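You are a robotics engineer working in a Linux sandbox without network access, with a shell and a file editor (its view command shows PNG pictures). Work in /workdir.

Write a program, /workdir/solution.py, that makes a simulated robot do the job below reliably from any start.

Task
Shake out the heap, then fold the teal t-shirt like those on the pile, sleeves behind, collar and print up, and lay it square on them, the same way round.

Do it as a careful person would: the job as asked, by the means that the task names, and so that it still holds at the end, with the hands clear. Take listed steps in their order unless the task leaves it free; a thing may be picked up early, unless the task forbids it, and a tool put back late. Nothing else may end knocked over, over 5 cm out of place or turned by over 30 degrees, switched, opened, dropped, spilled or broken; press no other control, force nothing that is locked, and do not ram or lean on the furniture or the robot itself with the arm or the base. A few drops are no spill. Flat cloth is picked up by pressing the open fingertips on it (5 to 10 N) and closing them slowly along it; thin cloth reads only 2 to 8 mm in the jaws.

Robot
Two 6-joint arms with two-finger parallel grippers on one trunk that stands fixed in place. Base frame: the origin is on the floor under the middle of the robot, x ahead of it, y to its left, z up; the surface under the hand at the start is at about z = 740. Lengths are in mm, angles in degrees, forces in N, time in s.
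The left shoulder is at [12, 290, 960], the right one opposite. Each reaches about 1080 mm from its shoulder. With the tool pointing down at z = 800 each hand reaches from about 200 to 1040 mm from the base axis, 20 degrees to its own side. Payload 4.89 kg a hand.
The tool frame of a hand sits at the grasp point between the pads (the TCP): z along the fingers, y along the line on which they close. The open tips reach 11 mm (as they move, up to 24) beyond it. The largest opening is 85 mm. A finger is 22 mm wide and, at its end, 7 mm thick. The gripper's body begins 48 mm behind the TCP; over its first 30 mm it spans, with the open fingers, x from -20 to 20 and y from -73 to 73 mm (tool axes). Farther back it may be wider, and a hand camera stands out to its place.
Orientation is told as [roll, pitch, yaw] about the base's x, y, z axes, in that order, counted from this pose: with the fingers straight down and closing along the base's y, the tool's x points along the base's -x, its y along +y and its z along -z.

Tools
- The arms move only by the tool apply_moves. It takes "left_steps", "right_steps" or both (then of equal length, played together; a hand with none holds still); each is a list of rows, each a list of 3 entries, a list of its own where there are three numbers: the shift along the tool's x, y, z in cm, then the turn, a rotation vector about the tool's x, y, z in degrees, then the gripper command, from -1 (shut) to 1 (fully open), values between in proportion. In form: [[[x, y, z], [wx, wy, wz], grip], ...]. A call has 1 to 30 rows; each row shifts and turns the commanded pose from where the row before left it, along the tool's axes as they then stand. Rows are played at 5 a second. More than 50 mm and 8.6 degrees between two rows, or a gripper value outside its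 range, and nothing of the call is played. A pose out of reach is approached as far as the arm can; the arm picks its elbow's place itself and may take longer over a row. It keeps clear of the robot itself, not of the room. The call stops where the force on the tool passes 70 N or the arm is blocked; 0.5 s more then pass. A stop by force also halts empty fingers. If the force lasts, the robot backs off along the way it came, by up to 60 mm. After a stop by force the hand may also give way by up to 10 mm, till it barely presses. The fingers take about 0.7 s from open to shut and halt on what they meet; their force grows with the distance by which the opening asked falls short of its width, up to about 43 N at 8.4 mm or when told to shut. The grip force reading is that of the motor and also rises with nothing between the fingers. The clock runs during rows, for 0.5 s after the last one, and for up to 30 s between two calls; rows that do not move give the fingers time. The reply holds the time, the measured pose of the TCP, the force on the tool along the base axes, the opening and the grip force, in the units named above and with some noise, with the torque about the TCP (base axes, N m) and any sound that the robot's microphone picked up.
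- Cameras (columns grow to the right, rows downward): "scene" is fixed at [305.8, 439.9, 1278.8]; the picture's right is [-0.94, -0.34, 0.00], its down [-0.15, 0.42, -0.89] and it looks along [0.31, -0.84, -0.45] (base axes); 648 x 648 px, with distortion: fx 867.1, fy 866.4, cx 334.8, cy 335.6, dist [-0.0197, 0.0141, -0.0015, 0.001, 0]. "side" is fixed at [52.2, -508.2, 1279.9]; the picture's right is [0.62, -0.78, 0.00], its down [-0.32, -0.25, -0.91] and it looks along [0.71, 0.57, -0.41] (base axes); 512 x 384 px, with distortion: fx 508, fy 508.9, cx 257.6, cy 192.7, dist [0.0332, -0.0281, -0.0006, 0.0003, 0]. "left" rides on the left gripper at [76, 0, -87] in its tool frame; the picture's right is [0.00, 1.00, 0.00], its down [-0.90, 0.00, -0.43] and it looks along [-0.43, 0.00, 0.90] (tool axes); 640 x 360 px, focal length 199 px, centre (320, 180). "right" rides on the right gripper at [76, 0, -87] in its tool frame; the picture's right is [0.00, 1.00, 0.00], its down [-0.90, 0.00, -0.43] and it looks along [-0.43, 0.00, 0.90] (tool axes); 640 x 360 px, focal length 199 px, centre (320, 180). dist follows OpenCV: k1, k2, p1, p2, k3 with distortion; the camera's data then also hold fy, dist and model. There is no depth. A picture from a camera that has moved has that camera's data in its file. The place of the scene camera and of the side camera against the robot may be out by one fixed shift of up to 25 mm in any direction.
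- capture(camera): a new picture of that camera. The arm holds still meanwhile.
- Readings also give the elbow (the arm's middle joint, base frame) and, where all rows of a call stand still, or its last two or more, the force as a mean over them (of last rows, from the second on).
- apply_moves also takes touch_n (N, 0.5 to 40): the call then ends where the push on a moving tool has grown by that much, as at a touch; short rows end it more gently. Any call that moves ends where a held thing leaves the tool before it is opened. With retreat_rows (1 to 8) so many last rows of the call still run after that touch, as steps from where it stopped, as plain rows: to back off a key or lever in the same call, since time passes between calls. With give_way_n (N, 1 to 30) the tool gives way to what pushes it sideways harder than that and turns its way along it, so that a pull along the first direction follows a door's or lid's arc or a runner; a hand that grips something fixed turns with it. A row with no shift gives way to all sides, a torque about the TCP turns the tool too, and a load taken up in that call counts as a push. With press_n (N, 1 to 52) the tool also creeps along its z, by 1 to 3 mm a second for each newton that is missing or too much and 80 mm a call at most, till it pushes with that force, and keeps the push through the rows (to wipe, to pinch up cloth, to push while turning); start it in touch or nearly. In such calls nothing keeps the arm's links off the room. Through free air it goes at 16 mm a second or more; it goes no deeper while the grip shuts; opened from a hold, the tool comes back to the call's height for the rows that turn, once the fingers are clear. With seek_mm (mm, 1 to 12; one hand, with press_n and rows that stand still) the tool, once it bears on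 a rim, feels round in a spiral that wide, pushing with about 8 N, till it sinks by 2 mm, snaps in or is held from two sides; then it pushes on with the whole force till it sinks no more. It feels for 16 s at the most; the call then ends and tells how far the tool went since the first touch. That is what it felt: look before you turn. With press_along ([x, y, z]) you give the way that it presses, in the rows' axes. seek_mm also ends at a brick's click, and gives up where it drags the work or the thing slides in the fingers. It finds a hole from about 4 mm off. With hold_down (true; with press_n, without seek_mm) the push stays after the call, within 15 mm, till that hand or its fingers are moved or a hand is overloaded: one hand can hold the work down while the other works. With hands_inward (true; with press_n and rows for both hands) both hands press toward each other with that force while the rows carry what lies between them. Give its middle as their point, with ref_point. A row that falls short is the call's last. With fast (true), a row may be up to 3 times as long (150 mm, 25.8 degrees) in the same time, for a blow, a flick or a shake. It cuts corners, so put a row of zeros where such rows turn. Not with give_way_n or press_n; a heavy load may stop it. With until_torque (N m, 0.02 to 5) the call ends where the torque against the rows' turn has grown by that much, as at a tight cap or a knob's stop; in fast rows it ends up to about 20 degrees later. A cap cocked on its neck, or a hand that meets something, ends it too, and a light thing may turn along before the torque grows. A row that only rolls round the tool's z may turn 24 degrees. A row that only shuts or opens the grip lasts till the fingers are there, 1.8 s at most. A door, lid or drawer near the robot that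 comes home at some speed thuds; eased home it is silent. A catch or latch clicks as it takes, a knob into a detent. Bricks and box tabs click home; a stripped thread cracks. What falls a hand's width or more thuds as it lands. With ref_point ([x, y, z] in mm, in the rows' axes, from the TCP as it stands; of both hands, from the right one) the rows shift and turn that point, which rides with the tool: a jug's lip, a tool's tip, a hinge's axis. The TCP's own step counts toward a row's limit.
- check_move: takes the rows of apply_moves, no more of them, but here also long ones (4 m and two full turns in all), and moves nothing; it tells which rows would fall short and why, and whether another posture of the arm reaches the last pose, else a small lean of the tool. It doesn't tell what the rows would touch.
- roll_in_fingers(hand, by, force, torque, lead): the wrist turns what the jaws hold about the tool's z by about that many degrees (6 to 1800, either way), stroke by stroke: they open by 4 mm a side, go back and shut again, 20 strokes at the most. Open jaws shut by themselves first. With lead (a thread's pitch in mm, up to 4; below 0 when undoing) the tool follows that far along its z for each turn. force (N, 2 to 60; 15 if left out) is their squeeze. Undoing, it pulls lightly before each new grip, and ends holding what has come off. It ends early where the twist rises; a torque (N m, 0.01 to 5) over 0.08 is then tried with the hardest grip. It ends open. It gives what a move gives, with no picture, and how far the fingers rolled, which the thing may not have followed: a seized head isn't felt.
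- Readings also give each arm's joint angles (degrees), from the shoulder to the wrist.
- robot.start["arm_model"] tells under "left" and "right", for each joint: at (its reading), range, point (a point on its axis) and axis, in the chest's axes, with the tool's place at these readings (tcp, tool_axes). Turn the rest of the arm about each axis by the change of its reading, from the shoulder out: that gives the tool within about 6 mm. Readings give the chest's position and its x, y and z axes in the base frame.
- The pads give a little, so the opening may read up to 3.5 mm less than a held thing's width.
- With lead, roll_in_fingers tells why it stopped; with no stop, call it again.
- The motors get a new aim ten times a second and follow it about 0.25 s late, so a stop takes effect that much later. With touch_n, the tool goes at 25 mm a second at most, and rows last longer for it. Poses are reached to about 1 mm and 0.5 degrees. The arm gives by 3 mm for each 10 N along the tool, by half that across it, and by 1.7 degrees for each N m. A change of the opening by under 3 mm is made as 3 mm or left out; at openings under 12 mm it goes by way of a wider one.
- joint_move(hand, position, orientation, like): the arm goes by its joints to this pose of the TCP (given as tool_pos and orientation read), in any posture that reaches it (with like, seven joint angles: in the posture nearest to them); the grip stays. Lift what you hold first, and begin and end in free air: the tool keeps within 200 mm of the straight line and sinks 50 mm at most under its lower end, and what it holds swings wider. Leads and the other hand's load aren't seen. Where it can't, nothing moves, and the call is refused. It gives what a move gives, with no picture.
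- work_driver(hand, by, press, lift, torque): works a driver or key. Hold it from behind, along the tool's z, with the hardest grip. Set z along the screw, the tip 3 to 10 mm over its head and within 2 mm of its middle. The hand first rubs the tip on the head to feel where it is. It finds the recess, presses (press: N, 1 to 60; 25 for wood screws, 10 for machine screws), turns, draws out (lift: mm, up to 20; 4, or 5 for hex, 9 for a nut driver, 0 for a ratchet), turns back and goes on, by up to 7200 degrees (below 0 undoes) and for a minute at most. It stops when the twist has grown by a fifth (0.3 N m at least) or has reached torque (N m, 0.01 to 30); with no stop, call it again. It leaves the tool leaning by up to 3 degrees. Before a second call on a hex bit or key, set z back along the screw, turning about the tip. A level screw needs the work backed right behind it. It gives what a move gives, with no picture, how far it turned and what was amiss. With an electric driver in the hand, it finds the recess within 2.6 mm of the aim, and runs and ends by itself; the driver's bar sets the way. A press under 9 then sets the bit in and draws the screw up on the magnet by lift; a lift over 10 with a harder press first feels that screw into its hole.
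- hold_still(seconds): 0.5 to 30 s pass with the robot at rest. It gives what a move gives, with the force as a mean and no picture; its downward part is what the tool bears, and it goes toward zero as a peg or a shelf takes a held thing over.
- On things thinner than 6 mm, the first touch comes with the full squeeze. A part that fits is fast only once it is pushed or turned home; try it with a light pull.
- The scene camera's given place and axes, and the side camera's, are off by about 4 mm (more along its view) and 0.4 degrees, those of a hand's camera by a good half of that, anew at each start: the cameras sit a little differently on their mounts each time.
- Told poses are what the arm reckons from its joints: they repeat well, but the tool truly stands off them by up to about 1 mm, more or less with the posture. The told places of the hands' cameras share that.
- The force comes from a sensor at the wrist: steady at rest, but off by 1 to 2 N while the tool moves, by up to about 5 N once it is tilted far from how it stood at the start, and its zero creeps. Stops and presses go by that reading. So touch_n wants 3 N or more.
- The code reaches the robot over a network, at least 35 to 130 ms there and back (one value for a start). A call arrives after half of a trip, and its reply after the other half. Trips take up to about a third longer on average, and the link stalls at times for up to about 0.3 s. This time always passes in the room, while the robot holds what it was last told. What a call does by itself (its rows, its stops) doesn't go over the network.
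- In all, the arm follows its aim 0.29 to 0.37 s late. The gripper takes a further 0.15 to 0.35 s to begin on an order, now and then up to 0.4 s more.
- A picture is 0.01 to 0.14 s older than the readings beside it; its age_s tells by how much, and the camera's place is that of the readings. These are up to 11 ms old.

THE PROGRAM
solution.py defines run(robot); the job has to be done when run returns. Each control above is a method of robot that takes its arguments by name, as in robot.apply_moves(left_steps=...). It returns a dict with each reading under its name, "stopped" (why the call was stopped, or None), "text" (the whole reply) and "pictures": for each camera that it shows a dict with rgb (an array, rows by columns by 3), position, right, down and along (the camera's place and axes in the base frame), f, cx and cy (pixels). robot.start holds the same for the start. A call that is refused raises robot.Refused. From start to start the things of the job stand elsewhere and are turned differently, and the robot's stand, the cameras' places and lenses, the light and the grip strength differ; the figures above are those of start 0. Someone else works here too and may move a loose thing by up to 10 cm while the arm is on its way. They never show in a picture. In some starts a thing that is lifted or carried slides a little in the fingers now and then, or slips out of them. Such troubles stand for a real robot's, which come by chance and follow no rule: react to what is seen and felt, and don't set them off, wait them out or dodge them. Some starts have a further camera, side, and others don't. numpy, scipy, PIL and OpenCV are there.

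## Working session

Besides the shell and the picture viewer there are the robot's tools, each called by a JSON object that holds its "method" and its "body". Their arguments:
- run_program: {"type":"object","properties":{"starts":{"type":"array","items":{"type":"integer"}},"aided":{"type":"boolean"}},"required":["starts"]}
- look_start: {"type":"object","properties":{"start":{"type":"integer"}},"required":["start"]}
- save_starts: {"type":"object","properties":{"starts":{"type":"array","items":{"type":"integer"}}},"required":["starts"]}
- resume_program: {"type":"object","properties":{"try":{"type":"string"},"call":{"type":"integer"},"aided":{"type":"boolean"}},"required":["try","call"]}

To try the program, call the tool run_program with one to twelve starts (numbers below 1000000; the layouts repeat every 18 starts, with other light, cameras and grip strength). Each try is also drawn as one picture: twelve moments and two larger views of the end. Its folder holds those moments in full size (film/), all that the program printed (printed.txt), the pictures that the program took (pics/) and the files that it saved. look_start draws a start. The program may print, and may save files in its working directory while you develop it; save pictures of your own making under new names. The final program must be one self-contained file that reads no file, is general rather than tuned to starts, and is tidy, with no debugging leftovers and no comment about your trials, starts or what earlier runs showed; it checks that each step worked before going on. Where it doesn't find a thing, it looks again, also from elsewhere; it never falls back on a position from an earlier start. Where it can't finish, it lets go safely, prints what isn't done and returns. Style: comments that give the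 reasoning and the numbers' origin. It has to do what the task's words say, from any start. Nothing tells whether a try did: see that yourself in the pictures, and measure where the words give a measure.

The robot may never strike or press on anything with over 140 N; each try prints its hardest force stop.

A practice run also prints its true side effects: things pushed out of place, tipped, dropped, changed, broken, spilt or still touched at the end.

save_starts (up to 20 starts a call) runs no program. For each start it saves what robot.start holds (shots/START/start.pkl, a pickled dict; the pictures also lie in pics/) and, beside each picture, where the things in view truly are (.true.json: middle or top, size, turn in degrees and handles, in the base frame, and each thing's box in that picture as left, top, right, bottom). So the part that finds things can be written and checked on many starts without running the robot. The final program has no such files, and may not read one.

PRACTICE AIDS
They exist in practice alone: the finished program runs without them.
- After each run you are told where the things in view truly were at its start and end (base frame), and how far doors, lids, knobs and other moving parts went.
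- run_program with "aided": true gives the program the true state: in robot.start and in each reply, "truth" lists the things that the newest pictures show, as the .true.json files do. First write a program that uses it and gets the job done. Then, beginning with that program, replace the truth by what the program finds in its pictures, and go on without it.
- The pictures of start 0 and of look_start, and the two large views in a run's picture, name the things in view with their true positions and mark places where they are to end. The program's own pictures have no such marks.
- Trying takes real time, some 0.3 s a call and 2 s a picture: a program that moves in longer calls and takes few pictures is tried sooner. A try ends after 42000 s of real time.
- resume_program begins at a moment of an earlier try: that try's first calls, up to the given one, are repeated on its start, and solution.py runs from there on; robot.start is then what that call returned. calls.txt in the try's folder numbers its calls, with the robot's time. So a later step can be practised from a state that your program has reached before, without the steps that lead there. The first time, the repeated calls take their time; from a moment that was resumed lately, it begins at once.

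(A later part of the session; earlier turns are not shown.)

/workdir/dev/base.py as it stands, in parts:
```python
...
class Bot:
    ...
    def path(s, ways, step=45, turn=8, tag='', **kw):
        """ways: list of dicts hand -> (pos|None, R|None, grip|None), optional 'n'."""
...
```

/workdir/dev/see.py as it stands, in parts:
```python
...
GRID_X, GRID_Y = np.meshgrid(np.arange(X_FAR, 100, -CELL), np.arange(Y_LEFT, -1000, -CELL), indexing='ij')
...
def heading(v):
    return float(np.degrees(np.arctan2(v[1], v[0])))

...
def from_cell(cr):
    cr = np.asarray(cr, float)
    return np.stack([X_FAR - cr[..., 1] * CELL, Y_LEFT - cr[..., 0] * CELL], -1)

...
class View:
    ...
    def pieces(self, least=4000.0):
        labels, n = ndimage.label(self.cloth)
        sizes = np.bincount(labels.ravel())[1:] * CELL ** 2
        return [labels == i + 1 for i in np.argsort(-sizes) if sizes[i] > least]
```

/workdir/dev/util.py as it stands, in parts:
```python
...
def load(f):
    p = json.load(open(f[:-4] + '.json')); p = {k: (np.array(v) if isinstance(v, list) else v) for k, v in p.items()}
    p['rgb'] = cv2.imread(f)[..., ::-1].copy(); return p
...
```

View /workdir/view/a.png

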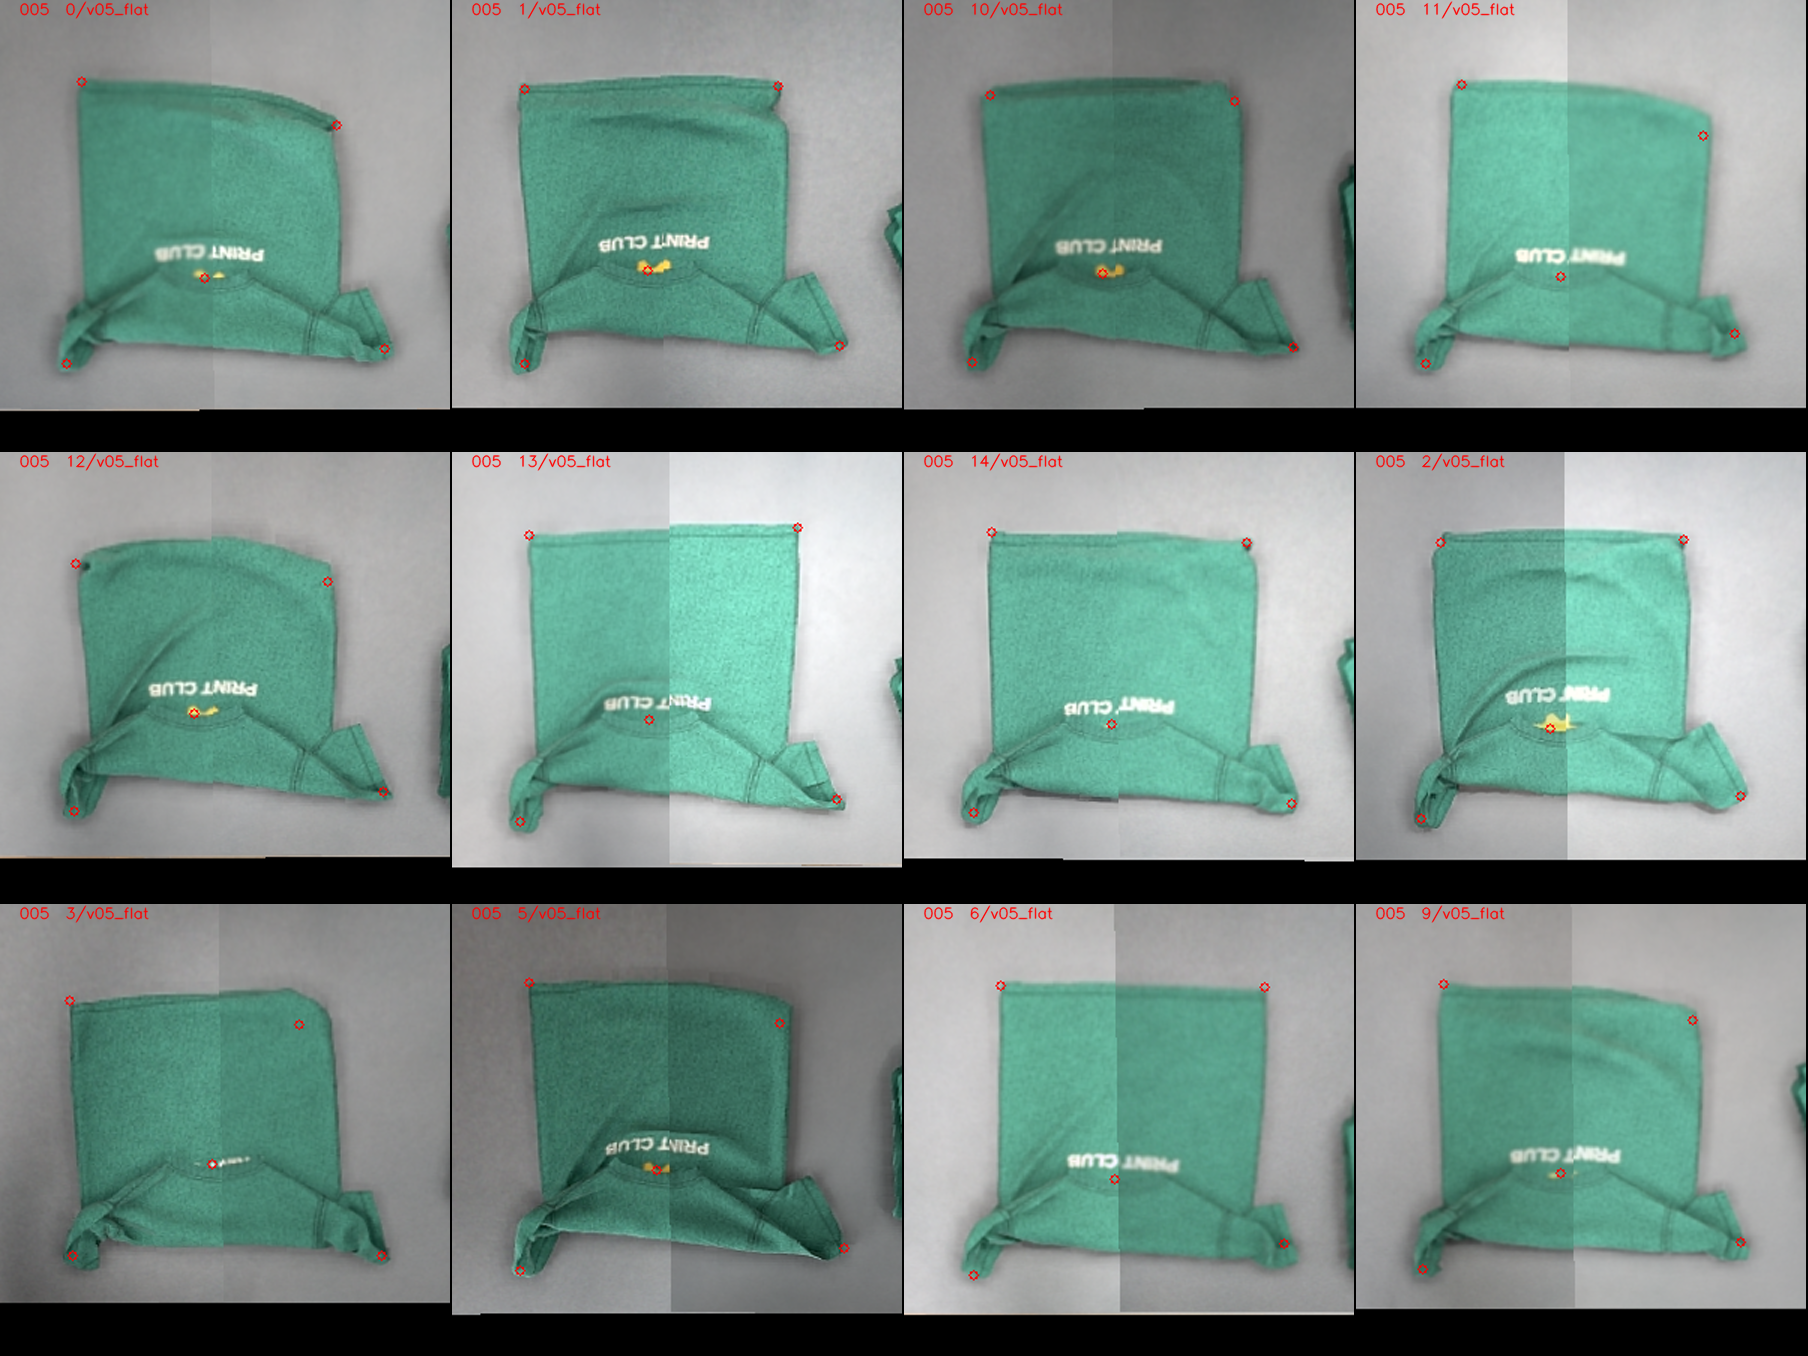

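View /workdir/view/b.png

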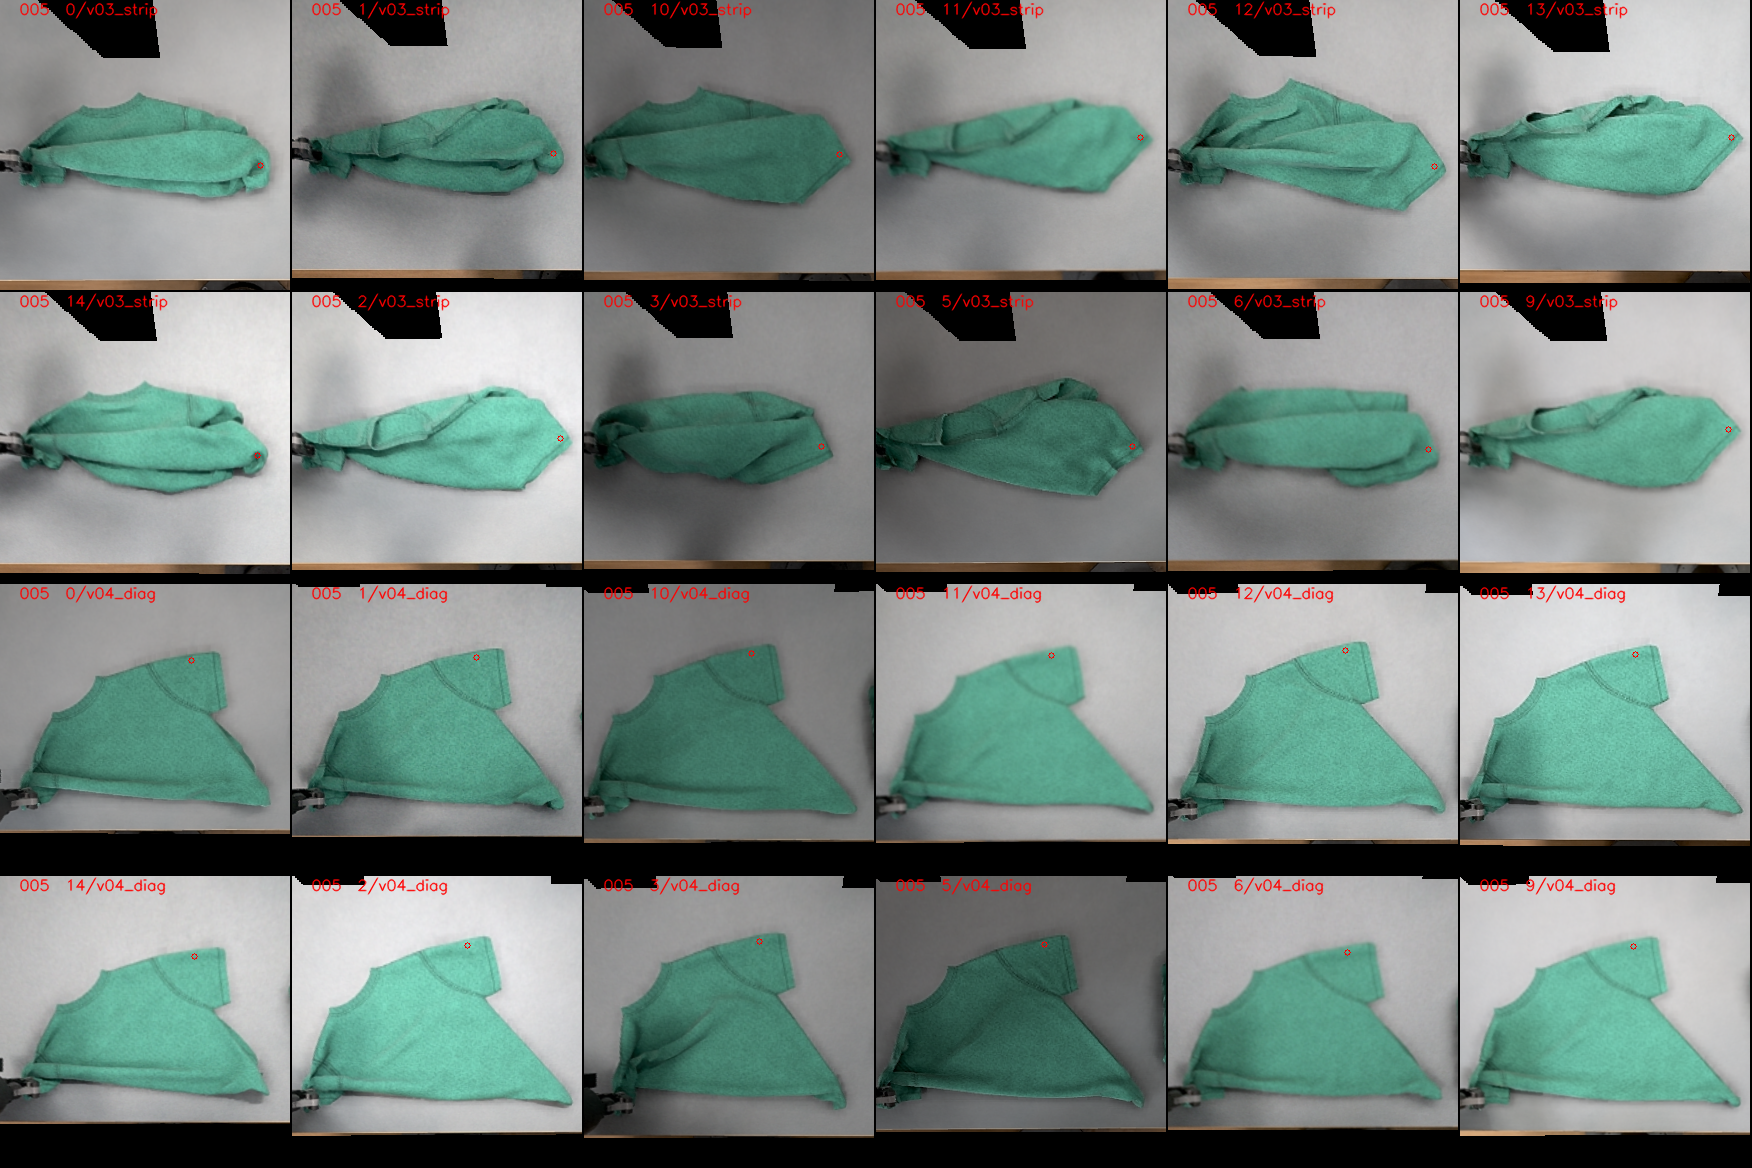

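```bash
cd /workdir; cat > dev/t2.py <<'E'
import sys; sys.path.insert(0,'dev')
from see import *; from util import *
for s in (13,2,9,10):
    fs=sorted(glob.glob(f'runs/005_start{s}/pics/*_right.png'))
    v=View([load(fs[-2])],z=745); ms=v.pieces(); m=max(ms,key=lambda m:GRID_Y[m].mean())
    c=max(cv2.findContours(m.astype(np.uint8),cv2.RETR_EXTERNAL,cv2.CHAIN_APPROX_NONE)[0],key=len)
    P=from_cell(cv2.approxPolyDP(c,1.6,True)[:,0])
    print(s,fs[-2],P.astype(int).tolist())
    print('   ',[(int(np.linalg.norm(b-a)),int(heading(b-a))) for a,b in zip(P,np.roll(P,-1,0))])
E
python3 dev/t2.py; grep -h pic runs/005_start13/log.txt | tail -7
```

```text
13 runs/005_start13/pics/034_right.png [[936, 670], [928, 662], [928, 622], [938, 618], [928, 604], [928, 574], [932, 568], [932, 514], [942, 510], [940, 444], [936, 438], [946, 426], [960, 464], [960, 516], [954, 518], [952, 552], [954, 562], [962, 566], [956, 584], [962, 586], [956, 592], [956, 602], [970, 618], [964, 624], [970, 632], [970, 648], [962, 654], [954, 644], [950, 646], [940, 638], [938, 644], [946, 660]]
    [(11, -135), (40, -90), (10, -21), (17, -125), (30, -90), (7, -56), (54, -90), (10, -21), (66, -91), (7, -123), (15, -50), (40, 69), (52, 90), (6, 161), (34, 93), (10, 78), (8, 26), (18, 108), (6, 18), (8, 135), (10, 90), (21, 48), (8, 135), (10, 53), (16, 90), (10, 143), (12, -128), (4, 153), (12, -141), (6, 108), (17, 63), (14, 135)]
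2 runs/005_start2/pics/034_right.png [[714, -136], [714, -96], [724, -88], [726, -56], [710, -46], [710, -40], [722, -36], [726, -28], [720, -8], [720, 48], [702, 46], [690, 38], [684, 42], [688, 54], [680, 56], [678, 70], [682, 148], [674, 188], [670, 168], [676, 136], [670, 130], [660, 12], [640, -32], [634, -116], [644, -122], [676, -118], [694, -92], [702, -88], [708, -98]]
    [(40, 90), (12, 38), (32, 86), (18, 147), (6, 90), (12, 18), (8, 63), (20, 106), (56, 90), (18, -173), (14, -146), (7, 146), (12, 71), (8, 165), (14, 98), (78, 87), (40, 101), (20, -101), (32, -79), (8, -135), (118, -94), (48, -114), (84, -94), (11, -30), (32, 7), (31, 55), (8, 26), (11, -59), (38, -81)]
9 runs/005_start9/pics/034_right.png [[1168, 900], [1052, 900], [1050, 888], [1042, 880], [1024, 900], [974, 900], [884, 838], [870, 778], [866, 786], [874, 832], [820, 794], [768, 544], [744, 460], [706, 292], [682, 122], [694, 36], [704, 26], [716, -4], [716, -32], [694, -50], [704, -50], [718, -36], [726, -36], [746, -24], [752, -30], [744, -108], [730, -130], [730, -140], [760, -210], [780, -226], [822, -232], [842, -222], [870, -182], [876, -156], [884, -148], [890, -156], [890, -176], [916, -168], [912, -130], [962, -124], [972, -114], [972, -106], [926, -106], [914, -96], [914, -76], [920, -70], [948, -62], [950, -46], [974, -22], [992, -22], [1010, -14], [998, 20], [990, 16], [982, -12], [974, -12], [968, 32], [970, 74], [938, 74], [938, 194], [976, 238], [978, 398], [972, 446], [976, 460], [972, 468], [970, 568], [956, 620], [956, 638], [948, 652], [948, 674], [934, 718], [930, 762], [934, 784], [940, 794], [950, 800], [956, 798], [966, 812], [968, 828], [982, 850], [984, 872], [1002, 894], [1016, 894], [1014, 870], [1024, 862], [1014, 860], [1008, 852], [1014, 846], [1024, 848], [1022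, 826], [1016, 824], [1010, 830], [1006, 826], [1000, 836], [996, 834], [996, 826], [988, 816], [992, 806], [982, 796], [976, 774], [978, 754], [970, 712], [978, 680], [992, 668], [1000, 676], [998, 688], [1004, 698], [1002, 756], [1016, 764], [1026, 756], [1028, 688], [1012, 618], [1008, 528], [1020, 482], [1030, 480], [1034, 470], [1042, 470], [1058, 522], [1064, 568], [1086, 634], [1138, 738], [1172, 776], [1172, 788], [1158, 824], [1160, 866]]
    [(116, 180), (12, -99), (11, -135), (26, 131), (50, 180), (109, -145), (61, -103), (8, 116), (46, 80), (66, -144), (255, -101), (87, -105), (172, -102), (171, -98), (86, -82), (14, -45), (32, -68), (28, -90), (28, -140), (10, 0), (19, 45), (8, 0), (23, 30), (8, -45), (78, -95), (26, -122), (10, -90), (76, -66), (25, -38), (42, -8), (22, 26), (48, 55), (26, 77), (11, 45), (10, -53), (20, -90), (27, 17), (38, 96), (50, 6), (14, 45), (8, 90), (46, 180), (15, 140), (20, 90), (8, 45), (29, 15), (16, 82), (33, 45), (18, 0), (19, 23), (36, 109), (8, -153), (29, -105), (8, 180), (44, 97), (42, 87), (32, 180), (120, 90), (58, 49), (160, 89), (48, 97), (14, 74), (8, 116), (100, 91), (53, 105), (18, 90), (16, 119), (22, 90), (46, 107), (44, 95), (22, 79), (11, 59), (11, 30), (6, -18), (17, 54), (16, 82), (26, 57), (22, 84), (28, 50), (14, 0), (24, -94), (12, -38), (10, -168), (10, -126), (8, -45), (10, 11), (22, -95), (6, -161), (8, 135), (5, -135), (11, 120), (4, -153), (8, -90), (12, -128), (10, -68), (14, -135), (22, -105), (20, -84), (42, -100), (32, -75), (18, -40), (11, 45), (12, 99), (11, 59), (58, 91), (16, 29), (12, -38), (68, -88), (71, -102), (90, -92), (47, -75), (10, -11), (10, -68), (8, 0), (54, 72), (46, 82), (69, 71), (116, 63), (50, 48), (12, 90), (38, 111), (42, 87), (34, 76)]
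10 runs/005_start10/pics/035_right.png [[726, 596], [710, 590], [690, 564], [682, 528], [684, 470], [692, 458], [686, 446], [692, 406], [692, 344], [696, 344], [696, 364], [700, 368], [706, 356], [704, 314], [696, 314], [702, 304], [706, 308], [716, 304], [722, 312], [722, 390], [732, 526], [732, 588]]
    [(17, -159), (32, -127), (36, -102), (58, -88), (14, -56), (13, -116), (40, -81), (62, -90), (4, 0), (20, 90), (5, 45), (13, -63), (42, -92), (8, 180), (11, -59), (5, 45), (10, -21), (10, 53), (78, 90), (136, 85), (62, 90), (10, 126)]
  pic right t=29.8 [[[761, -122, 1084], [798, 101, 869], [756, 378, 1086], [843, 48, 789]], [855, 292, 923]] 0.19 1106.0
  pic right t=38.2 [[[448, -145, 742], [676, 103, 741], [436, 378, 771], [776, 42, 748]], [661, 299, 742]] 0.59 790.0
  pic left t=46.2 [[[811, -30, 788], [842, 312, 816], [796, 322, 1174], [829, -90, 1174]], [909, 157, 1107]] 0.21 1196.0
  pic right t=46.2 [[[800, -29, 788], [826, 313, 816], [796, 322, 1174], [829, -90, 1174]], [907, 158, 1105]] 0.22 1196.0
  pic left t=54.6 [[[841, -42, 742], [830, 315, 752], [449, 328, 750], [478, -94, 756]], [584, 156, 749]] 0.71 784.0
  pic right t=54.6 [[[841, -42, 742], [830, 315, 752], [449, 328, 750], [478, -94, 756]], [584, 156, 749]] 0.71 784.0
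  pic scene t=54.6 [[[841, -42, 742], [830, 315, 752], [449, 328, 750], [478, -94, 756]], [584, 156, 749]] 0.71 784.0
```

```bash
cd /workdir; ls; ls dev runs view | head -100; cat dev/see.py
```

```text
dev
pics
runs
shots
solution.py
start0
view
dev:
arms.py
base.py
e1.py
e2.py
e3.py
fake.py
kin.py
log.py
m.py
mont.py
mv.py
ortho0.py
see.py
t1.py
t2.py
tab.py
util.py
z.py

runs:
002_start0
003_start0
003_start12
003_start13
003_start14
005_start0
005_start1
005_start10
005_start11
005_start12
005_start13
005_start14
005_start2
005_start3
005_start5
005_start6
005_start9

view:
a.png
b.png
ortho0.png
starts0.png
starts1.png
starts2.png
import time, pickle
import numpy as np, cv2
from scipy import ndimage
from scipy.spatial.transform import Rotation

TABLE_Z = 740.0
CELL = 2.0
X_FAR, Y_LEFT = 1300.0, 900.0
GRID_X, GRID_Y = np.meshgrid(np.arange(X_FAR, 100, -CELL), np.arange(Y_LEFT, -1000, -CELL), indexing='ij')
GRID = np.stack([GRID_X, GRID_Y], -1)
OWN_FINGERS = np.array([(0, 360), (0, 345), (115, 272), (165, 260), (225, 205), (262, 205), (262, 262), (250, 314),
                        (390, 314), (380, 262), (380, 205), (418, 205), (478, 260), (528, 272), (640, 345), (640, 360)], np.int32)

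def unit(deg):
    return np.array([np.cos(np.radians(deg)), np.sin(np.radians(deg))])

def heading(v):
    return float(np.degrees(np.arctan2(v[1], v[0])))

def wrap(deg, period=360.0):
    return (deg + period / 2) % period - period / 2

def to_cell(xy):
    xy = np.asarray(xy, float)
    return np.stack([(Y_LEFT - xy[..., 1]) / CELL, (X_FAR - xy[..., 0]) / CELL], -1)

def from_cell(cr):
    cr = np.asarray(cr, float)
    return np.stack([X_FAR - cr[..., 1] * CELL, Y_LEFT - cr[..., 0] * CELL], -1)

def disc(radius):
    n = 2 * int(round(radius / CELL)) + 1
    return cv2.getStructuringElement(cv2.MORPH_ELLIPSE, (n, n))

def grow(mask, mm):
    if mm >= 0:
        return cv2.distanceTransform((~mask).astype(np.uint8), cv2.DIST_L2, 5) * CELL <= mm
    return cv2.distanceTransform(mask.astype(np.uint8), cv2.DIST_L2, 5) * CELL > -mm

def project(pic, points):
    d = points - pic['position']
    depth = np.maximum(d @ pic['along'], 1e-3)
    return pic['cx'] + pic['f'] * (d @ pic['right']) / depth, pic['cy'] + pic['f'] * (d @ pic['down']) / depth

def balanced(pic):
    rgb = pic['rgb'].astype(np.float32) + 1
    level = rgb.mean(-1)
    grey = (np.ptp(rgb, axis=-1) < 0.3 * level) & (level > 60) & (level < 245)
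    grey[210:] = False
    cast = np.median(rgb[grey] / level[grey][:, None], axis=0) if grey.sum() > 500 else np.ones(3)
    return (rgb / cast).astype(np.float32)

class View:
    def __init__(self, pics, z=TABLE_Z + 4):
        points = np.dstack([GRID, np.full(GRID_X.shape, z)])
        self.rgb = np.zeros(points.shape, np.float32)
        best = np.full(GRID_X.shape, np.inf)
        for pic in pics:
            u, v = (a.astype(np.float32) for a in project(pic, points))
            clear = np.ones(pic['rgb'].shape[:2], np.uint8)
            cv2.fillPoly(clear, [OWN_FINGERS], 0)
            clear[[0, -1]] = clear[:, [0, -1]] = 0
            away = np.linalg.norm(points - pic['position'], axis=-1)
            take = (cv2.remap(clear, u, v, cv2.INTER_NEAREST) > 0) & (away < best)
            self.rgb[take] = cv2.remap(balanced(pic), u, v, cv2.INTER_LINEAR)[take]
            best[take] = away[take]
        self.seen = np.isfinite(best)
        r, g, b = np.moveaxis(cv2.GaussianBlur(self.rgb, (0, 0), 0.7) + 1, -1, 0)
        self.teal = self.seen & ((g - r) / (g + r) > 0.15) & (g > 0.98 * b) & (g > 22)
        self.yellow = self.seen & ((g - b) / (g + b) > 0.22) & (r > 0.85 * g) & (r < 1.3 * g) & grow(self.teal, 25)
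        self.grey = self.seen & (np.ptp([r, g, b], axis=0) < 0.2 * g) & (g > 45)
        cloth = cv2.morphologyEx((self.teal | self.yellow).astype(np.uint8), cv2.MORPH_OPEN, disc(2))
        self.cloth = ndimage.binary_fill_holes(cloth)

    def pieces(self, least=4000.0):
        labels, n = ndimage.label(self.cloth)
        sizes = np.bincount(labels.ravel())[1:] * CELL ** 2
        return [labels == i + 1 for i in np.argsort(-sizes) if sizes[i] > least]
```

```bash
cd /workdir; cat dev/arms.py; cat dev/log.py; cat dev/e3.py
```

```text
HANDS = ('left', 'right')
SIDE = {'left': 1.0, 'right': -1.0}
DOWN = np.diag([-1.0, 1.0, -1.0])
TIP = 24.0
SHUT, OPEN = 0.0, 85.0

class Trouble(Exception):
    pass

def upright(yaw=0.0, pitch=0.0, roll=0.0):
    return Rotation.from_euler('xyz', [roll, pitch, yaw], degrees=True).as_matrix() @ DOWN

def turned(axis, deg):
    return Rotation.from_rotvec(np.asarray(axis, float) * deg, degrees=True).as_matrix()

def tipped(toward, deg):
    """Turns a hand so that its fingers point deg degrees from straight down toward a heading."""
    return turned([*unit(toward - 90), 0], deg)

def at(xy, z):
    return np.array([xy[0], xy[1], z], float)

def tip_shortfall(opening):
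    return max(0.0, 56.0 - np.sqrt(57.15 ** 2 - (opening / 2 - 4.9) ** 2))

class Arms:
    def __init__(self, robot):
        self.robot = robot
        self.state = dict(robot.start)
        chest = np.array(self.state['chest position'])
        self.base = {h: chest + self.state['arm_model'][h]['point'][0] for h in HANDS}
        self.aim = {h: self.axes(h) for h in HANDS}
        self.width = {h: OPEN if self.state[h + '_opening'] > 70 else SHUT if self.state[h + '_finger_force'] > 10 else self.state[h + '_opening'] for h in HANDS}

    def axes(self, hand):
        roll, pitch, yaw = self.state[hand + '_orientation']
        return upright(yaw, pitch, roll)

    def tip(self, hand):
        return np.array(self.state[hand + '_tool_pos']) + TIP * self.axes(hand)[:, 2]

    def yaw(self, hand):
        return heading(self.aim[hand][:, 1]) - 90 if hand == 'right' and False else wrap(heading(self.aim[hand][:, 1]) - 90 + 30 * SIDE[hand]) - 30 * SIDE[hand]

    def stretch(self, hand, tip, axes):
        wrist = tip - (TIP + 242) * axes[:, 2] - self.base[hand]
        plane = heading(wrist) + SIDE[hand] * np.degrees(np.arcsin(min(1.0, 134 / np.hypot(*wrist[:2]))))
        link = np.cross(axes[:, 2], [*unit(plane + 90), 0])
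        end = wrist - 100 * link / np.linalg.norm(link)
        return np.hypot(end[:2] @ unit(plane), end[2])

    def within_reach(self, hand, tip, axes):
        outward = heading(tip - self.base[hand]) + 10 * SIDE[hand]
        for lean in np.arange(0, 56, 1.0):
            leaning = tipped(outward, lean) @ axes
            if self.stretch(hand, tip, leaning) < 800:
                break
        return leaning

    def poses(self, hand, start, goal, n):
        turn = Rotation.from_matrix(start[1].T @ goal[1]).as_rotvec()
        spin = (start[1] @ turn)[2]
        yaw = wrap(heading(start[1][:, 1]) - 90 + 30 * SIDE[hand])
        if abs(yaw + np.degrees(spin)) > 180:
            turn = turn * (1 - 2 * np.pi / np.linalg.norm(turn))
        out = []
        for f in np.arange(n + 1) / n:
            tip = start[0] + f * (goal[0] - start[0])
            axes = self.within_reach(hand, tip, start[1] @ Rotation.from_rotvec(f * turn).as_matrix())
            out.append((tip - TIP * axes[:, 2], axes, start[2] + f * (goal[2] - start[2])))
        return out

    @staticmethod
    def rows(poses):
        return [[(a[1].T @ (b[0] - a[0]) / 10).tolist(), Rotation.from_matrix(a[1].T @ b[1]).as_rotvec(degrees=True).tolist(),
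                 float(np.clip(b[2] / 42.5 - 1, -1, 1))] for a, b in zip(poses, poses[1:])]

    def move(self, *legs, step=45.0, **options):
        hands = [h for h in HANDS if any(h in leg for leg in legs)]
        now = {h: (self.tip(h), self.aim[h], self.width[h]) for h in hands}
        poses = {h: [(np.array(self.state[h + '_tool_pos']), self.axes(h), self.width[h])] for h in hands}
        for leg in legs:
            goal = {h: tuple(old if new is None else new for old, new in zip(now[h], (*leg.get(h, ()), None, None, None))) for h in hands}
            longest = leg.get('step', step)
            n = max(leg.get('rows', 1), *(int(np.ceil(np.linalg.norm(goal[h][0] - now[h][0]) / longest)) for h in hands))
            while True:
                part = {h: self.poses(h, now[h], goal[h], n) for h in hands}
                shift, turn = np.max([np.linalg.norm(r[:2], axis=1) for h in hands for r in self.rows(part[h])], axis=0)
                if shift * 10 <= longest + 1 and turn <= (7.5 if options else 20):
                    break
                n += 1
            for h in hands:
                poses[h] += part[h][1:]
            now = goal
        for h in hands:
            self.aim[h], self.width[h] = now[h][1:]
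        rows = {h: self.rows(poses[h]) for h in hands}
        for i in range(0, len(rows[hands[0]]), 30):
            call = {h + '_steps': rows[h][i:i + 30] for h in hands}
            shift, turn = np.max([np.linalg.norm(r[:2], axis=1) for part in call.values() for r in part], axis=0)
            if shift > 4.99 or turn > 8.55:
                call['fast'] = True
            self.state.update(self.robot.apply_moves(**call, **options))
            LOG(self, options)
            if self.state['stopped'] and 'touch_n' not in options:
                raise Trouble(self.state['stopped'])

    def picture(self, hand):
        reply = self.robot.capture(camera=hand)
        self.state.update(reply)
        LOGP(self, hand, reply)
        return reply['pictures'][hand]

    def holds(self, hand):
        return self.width[hand] == SHUT and self.state[hand + '_opening'] > 1.2

    def easy_yaw(self, hand, closing):
        """The yaw at which the fingers close along a heading, with the camera on the hand's own side."""
        return wrap(closing - 90 + 45 * SIDE[hand], 180) - 45 * SIDE[hand]

    def pinch(self, spots, opening=45.0, floor=TABLE_Z, thick=5.0, over=90.0, force=7.0):
        """spots: hand -> (xy, closing heading)"""
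        low = floor + thick - tip_shortfall(opening)
        self.move({h: (at(xy, floor + over), upright(self.easy_yaw(h, closing)), opening) for h, (xy, closing) in spots.items()},
                  {'step': 40, **{h: (at(xy, low + 12),) for h, (xy, _) in spots.items()}},
                  {h: (at(xy, low),) for h, (xy, _) in spots.items()}, step=90)
        self.move({'rows': 2, **{h: () for h in spots}}, {h: (None, None, SHUT) for h in spots}, press_n=force)

T0 = time.time(); TRUTH = {}
def LOG(a, options):
    s = a.state
    print(f"  [{time.time()-T0:5.0f}] t={s['t']} {options or ''} {s['stopped'] or ''}", *[f"| {h[0]} {np.round(a.tip(h)).astype(int).tolist()} {np.round(s[h+'_orientation']).astype(int).tolist()} F{s[h+'_wrist_force']} o{s[h+'_opening']}" for h in HANDS], file=LOGF, flush=True)
    extra = [l for l in s['text'].split('\n') if not l.startswith(('t:', 'left', 'right', 'chest', 'stopped'))]
    if extra: print('     TEXT', extra, file=LOGF, flush=True)
def LOGP(a, hand, reply):
    for t in reply.get('truth') or []:
        if t['name'] == 'teal t-shirt':
            TRUTH.update(t); print(f"  pic {hand} t={a.state['t']}", [np.round(t[k]).astype(int).tolist() for k in ('own_corners', 'neck')], t['lies_open'], t['top_z'], file=LOGF, flush=True)
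LOGF = open('log.txt', 'w')
def say(*a): print(*a, file=LOGF, flush=True)
NSHOT = [0]
def show(view, name, marks=(), polys=()):
    im = view.rgb.clip(0, 255).astype(np.uint8)
    for p in marks: cv2.circle(im, tuple(np.round(to_cell(p[:2])).astype(int).tolist()), 3, (255, 0, 0), 1)
    for p in polys: cv2.polylines(im, [np.round(to_cell(p)).astype(np.int32)], True, (255, 0, 255), 1)
    NSHOT[0] += 1
    cv2.imwrite(f'v{NSHOT[0]:02d}_{name}.png', im[..., ::-1])
def guarded(f):
    def g(robot):
        import traceback
        try: f(robot)
        except Exception as e:
            traceback.print_exc(file=LOGF); LOGF.flush(); print('EXC', repr(e)[:150])
    return g

def table_edges(view):
    top = cv2.morphologyEx((view.grey | grow(view.cloth, 20)).astype(np.uint8), cv2.MORPH_OPEN, disc(10)) > 0
    seed = to_cell(GRID[view.cloth].mean(0)).astype(int)
    near = [GRID_X[seed[1] + np.argmin(top[seed[1]:, c]), c] for c in range(seed[0] - 200, seed[0], 4)]
    near = np.median(near)
    rows = range(int(to_cell([near + 200, 0])[1]), int(to_cell([near + 30, 0])[1]), 2)
    left = [GRID_Y[r, seed[0] - np.argmin(top[r, seed[0]::-1])] for r in rows]
    return near, np.median(left)

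def look(a, hand, xy, z=1200):
    a.move({hand: (at(np.asarray(xy) - [15, 0], z), upright(), OPEN)}, step=100)
    return View([a.picture(hand)])

def shirt_in(view, pile):
    view.cloth &= ~pile
    return view.pieces()[0]

def shake(a, hands, kind):
    p = {h: a.tip(h) for h in hands}
    d = np.array({0: [0, 0, -100], 1: [110, 0, 0], 2: [80, 0, -70]}[kind], float)
    legs = [{h: (p[h] + f * d,) for h in hands} for f in (1, 0, 1, 0)]
    a.move(*legs, {'rows': 2}, step=140)

@guarded
def run(robot):
    a = Arms(robot)
    T = [t for t in robot.start['truth'] if t['name'] == 'teal t-shirt'][0]
    c = np.array(T['centre'][:2]); oc = np.array(T['own_corners'])[:, :2]
    var = int(c[0] + c[1]) % 6; say('variant', var)
    a.move({'left': (at([560, 220], 1200), upright(0, -5)), 'right': (at([560, -220], 1200), upright(0, 15))}, step=100)
    v = View([a.picture('left'), a.picture('right')]); show(v, 'survey')
    near, left = table_edges(v)
    pile = grow(max(v.pieces(), key=lambda m: (m & v.yellow).sum()), 15)
    cy = max(GRID_Y[pile].max() + 280, 0); say('table', near, left, 'cy', cy)
    v = look(a, 'left', c, 1020); show(v, 'heap')
    d = (oc[2] - c) / np.linalg.norm(oc[2] - c)
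    a.pinch({'left': (oc[2] - 18 * d, heading(d) + 90)}, opening=55, thick=8, over=150)
    # strip
    x = near + 220
    a.move({'left': (at(a.tip('left'), 950),)}, {'left': (at([x, cy - 130], 1270), upright(-30)), 'right': (at([450, -330], 1150), upright())}, step=70)
    shake(a, ['left'], 0)
    a.move({'left': (at([x, cy - 120], 1220),)}, {'left': (at([x, cy + 340], 790), upright(0))}, {'left': (at([x, cy + 400], 765),)}, step=55)
    v = look(a, 'right', [x, cy - 20], 1130); m = shirt_in(v, pile)
    pts = GRID[m]; held = a.tip('left')[:2]; r = np.linalg.norm(pts - held, axis=1)
    end = pts[r > r.max() - 30].mean(0); say('strip length', r.max()); show(v, 'strip', [end])
    a.pinch({'right': (end, heading(end - held) + 90)}, opening=55, thick=8)
    # diagonal
    span = np.linalg.norm(end - held) + 5
    def pair(x, z, span, yl=None, yr=None):
        return {'left': (at([x, cy + span / 2], z), yl), 'right': (at([x, cy - span / 2], z), yr)}
    a.move({h: (a.tip(h) + [0, 0, 100],) for h in HANDS}, pair(near + 400, 1080, span, upright(), upright()), step=70)
    a.picture('left'); a.picture('right')
    shake(a, HANDS, var % 3)
    a.move(pair(near + 400, 1030, span), pair(near + 130, 780, span), pair(near + 80, 765, span), step=55)
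    grips = {h: a.tip(h)[:2] for h in HANDS}
    a.move({'right': (None, None, 50.0)})
    a.move({'right': (a.tip('right') + [0, 0, 100],)}, {'right': (at([near + 230, cy - 40], 1170), upright(), OPEN)}, step=100)
    v = View([a.picture('right')]); m = shirt_in(v, pile)
    pts = GRID[m]; r = pts[:, 0]
    end = pts[r > r.max() - 25].mean(0); say('apex', r.max() - grips['left'][0], grips['left'][1] - end[1], 'span', span); show(v, 'diag', [end])
    a.pinch({'right': (end, heading(end - grips['left']) + (90 if var < 3 else 0))}, opening=45, thick=6)
    # sleeves
    span = min(np.linalg.norm(end - grips['left']), 385); say('span', np.linalg.norm(end - grips['left']))
    yr = upright(a.yaw('right') + wrap(-90 - heading(end - grips['left'])))
    a.move({h: (a.tip(h) + [0, 0, 100],) for h in HANDS}, pair(near + 440, 1170, span, upright(), yr), step=70)
    a.picture('left'); a.picture('right')
    shake(a, HANDS, var % 3)
    a.move(pair(near + 470, 1100, span), pair(near + 150, 780, span), pair(near + 90, 755, span), step=55 if var % 2 else 100)
    a.move({h: (None, None, 50.0) for h in HANDS})
    a.move({h: (a.tip(h) + [-20, SIDE[h] * 20, 100],) for h in HANDS},
           {h: (at([near + 250, cy + SIDE[h] * 130], 1200), upright(), OPEN) for h in HANDS}, step=100)
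    v = View([a.picture('left'), a.picture('right')]); show(v, 'flat', TRUTH['own_corners'] + [TRUTH['neck']])
    a.picture('scene')
    print('done')
```

```bash
cd /workdir; cat dev/mv.py dev/m.py dev/util.py dev/fake.py; ls runs/005_start13 runs/005_start13/pics; python3 dev/mv.py view/a.png 4 700 1.0 runs/005_start{0,1,2,3,5,6,9,10,11,12,13,14}/v04_diag.png
```

```text
import sys; sys.path.insert(0,'/workdir/dev')
from util import *
# usage: mv.py out cols size scale pattern...   crops plan views round the shirt
out,cols,size,scale=sys.argv[1],int(sys.argv[2]),int(sys.argv[3]),float(sys.argv[4]); ims=[]
import re
for f in sys.argv[5:]:
    im=cv2.imread(f)[...,::-1].astype(int); m=(im[...,1]-im[...,0]>35)&(im[...,1]>im[...,2])
    n,lab,st,ce=cv2.connectedComponentsWithStats(m.astype(np.uint8)); k=[i for i in range(1,n) if st[i,4]>2500] or [0]
    k=min(k,key=lambda i:ce[i][0]); cx,cy=st[k,0]+st[k,2]//2,st[k,1]+st[k,3]//2
    im=np.pad(im.astype(np.uint8),((size,size),(size,size),(0,0)))[cy+size//2:cy+size//2+size,cx+size//2:cx+size//2+size]
    im=cv2.resize(im,None,fx=scale,fy=scale,interpolation=cv2.INTER_CUBIC)
    ims.append(label(im,re.sub(r'runs/|_start|\.png','  ',f)))
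tile(ims,cols,out)
import sys, cv2, numpy as np, os
# usage: m.py out cols height files...
out,cols,H=sys.argv[1],int(sys.argv[2]),int(sys.argv[3]); ims=[]
for f in sys.argv[4:]:
    im=cv2.imread(f); im=cv2.resize(im,(int(im.shape[1]*H/im.shape[0]),H),interpolation=cv2.INTER_AREA if H<im.shape[0] else cv2.INTER_CUBIC)
    cv2.putText(im,os.path.basename(f)[:-4],(3,14),0,0.45,(0,0,255),1); ims.append(im)
rows=[np.hstack(ims[i:i+cols]) for i in range(0,len(ims),cols)]
W=max(r.shape[1] for r in rows)
cv2.imwrite('/workdir/view/'+out+'.png',np.vstack([np.pad(r,((0,0),(0,W-r.shape[1]),(0,0))) for r in rows]))
import json, pickle, glob, os, numpy as np, cv2
def load(f):
    p = json.load(open(f[:-4] + '.json')); p = {k: (np.array(v) if isinstance(v, list) else v) for k, v in p.items()}
    p['rgb'] = cv2.imread(f)[..., ::-1].copy(); return p
def tile(ims, cols, name):
    H = max(i.shape[0] for i in ims); W = max(i.shape[1] for i in ims)
    ims = [np.pad(i, ((0, H - i.shape[0] + 2), (0, W - i.shape[1] + 2), (0, 0))) for i in ims]
    ims += [ims[0] * 0] * (-len(ims) % cols)
    cv2.imwrite(f'/workdir/view/{name}.png', np.vstack([np.hstack(ims[i:i + cols]) for i in range(0, len(ims), cols)])[..., ::-1])
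def outline(im, m, col):
    cs, _ = cv2.findContours(m.astype(np.uint8), cv2.RETR_LIST, cv2.CHAIN_APPROX_NONE); cv2.drawContours(im, cs, -1, col, 1)
def label(im, t): cv2.putText(im, str(t), (3, 14), 0, 0.5, (255, 0, 0), 1, cv2.LINE_AA); return im
"""Kinematic stand-in: checks row limits and code paths, no cloth."""
import pickle, numpy as np, json, sys, os
from scipy.spatial.transform import Rotation as Rot
DOWN = np.diag([-1.0, 1.0, -1.0])
class Fake:
    class Refused(Exception): pass
    def __init__(s, n):
        s.start = pickle.load(open(f'/workdir/shots/{n}/start.pkl', 'rb'))
        s.start['truth'] = json.load(open(f'/workdir/shots/{n}/pics/000_right.true.json'))['things']
        s.s = dict(s.start); s.n = 0
    def apply_moves(s, left_steps=None, right_steps=None, fast=False, **kw):
        if fast: assert 'press_n' not in kw
        if left_steps and right_steps: assert len(left_steps) == len(right_steps)
        for h, rows in (('left', left_steps), ('right', right_steps)):
            if not rows: continue
            assert 1 <= len(rows) <= 30
            p = np.array(s.s[h + '_tool_pos']); R = Rot.from_euler('xyz', s.s[h + '_orientation'], degrees=True).as_matrix() @ DOWN
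            for a, w, g in rows:
                k = 3 if fast else 1
                assert np.linalg.norm(a) <= 5 * k and np.linalg.norm(w) <= 8.6 * k and -1 <= g <= 1, (a, w, g)
                p = p + R @ np.array(a) * 10; R = R @ Rot.from_rotvec(w, degrees=True).as_matrix()
            s.s[h + '_tool_pos'] = p.tolist(); s.s[h + '_orientation'] = Rot.from_matrix(R @ DOWN).as_euler('xyz', degrees=True).tolist()
            s.s[h + '_opening'] = round(max(4.0, (g + 1) * 42.5), 1); n = len(rows)
        s.s['t'] = round(s.s['t'] + 0.2 * n + 0.6, 1); s.s['pictures'] = {}
        return dict(s.s)
    def capture(s, camera): return dict(truth=s.start['truth'], pictures={camera: s.start['pictures'][camera]})
    def hold_still(s, seconds): s.s['t'] += seconds; return dict(s.s)
if __name__ == '__main__':
    os.makedirs('/tmp/fake', exist_ok=True); os.chdir('/tmp/fake')
    g = {}; exec(open('/workdir/solution.py').read(), g); g['run'](Fake(int(sys.argv[1])))
    print(open('log.txt').read())
runs/005_start13:
calls.txt
film
film.png
log.txt
pics
printed.txt
solution.py
v01_survey.png
v02_heap.png
v03_strip.png
v04_diag.png
v05_flat.png

runs/005_start13/pics:
000_left.json
000_left.png
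000_right.json
000_right.png
000_scene.json
000_scene.png
000_side.json
000_side.png
002_left.json
002_left.png
003_right.json
003_right.png
005_left.json
005_left.png
015_right.json
015_right.png
020_left.json
020_left.png
021_right.json
021_right.png
027_right.json
027_right.png
033_left.json
033_left.png
034_right.json
034_right.png
040_left.json
040_left.png
041_right.json
041_right.png
042_scene.json
042_scene.png
```

```bash
cd /workdir; python3 dev/mv.py a 4 380 1.2 runs/005_start{0,1,2,3,5,6,9,10,11,12,13,14}/v04_diag.png; python3 dev/mv.py b 4 380 1.2 runs/005_start{0,1,2,3,5,6,9,10,11,12,13,14}/v05_flat.png; ls view
```

```text
a.png
b.png
ortho0.png
starts0.png
starts1.png
starts2.png
```

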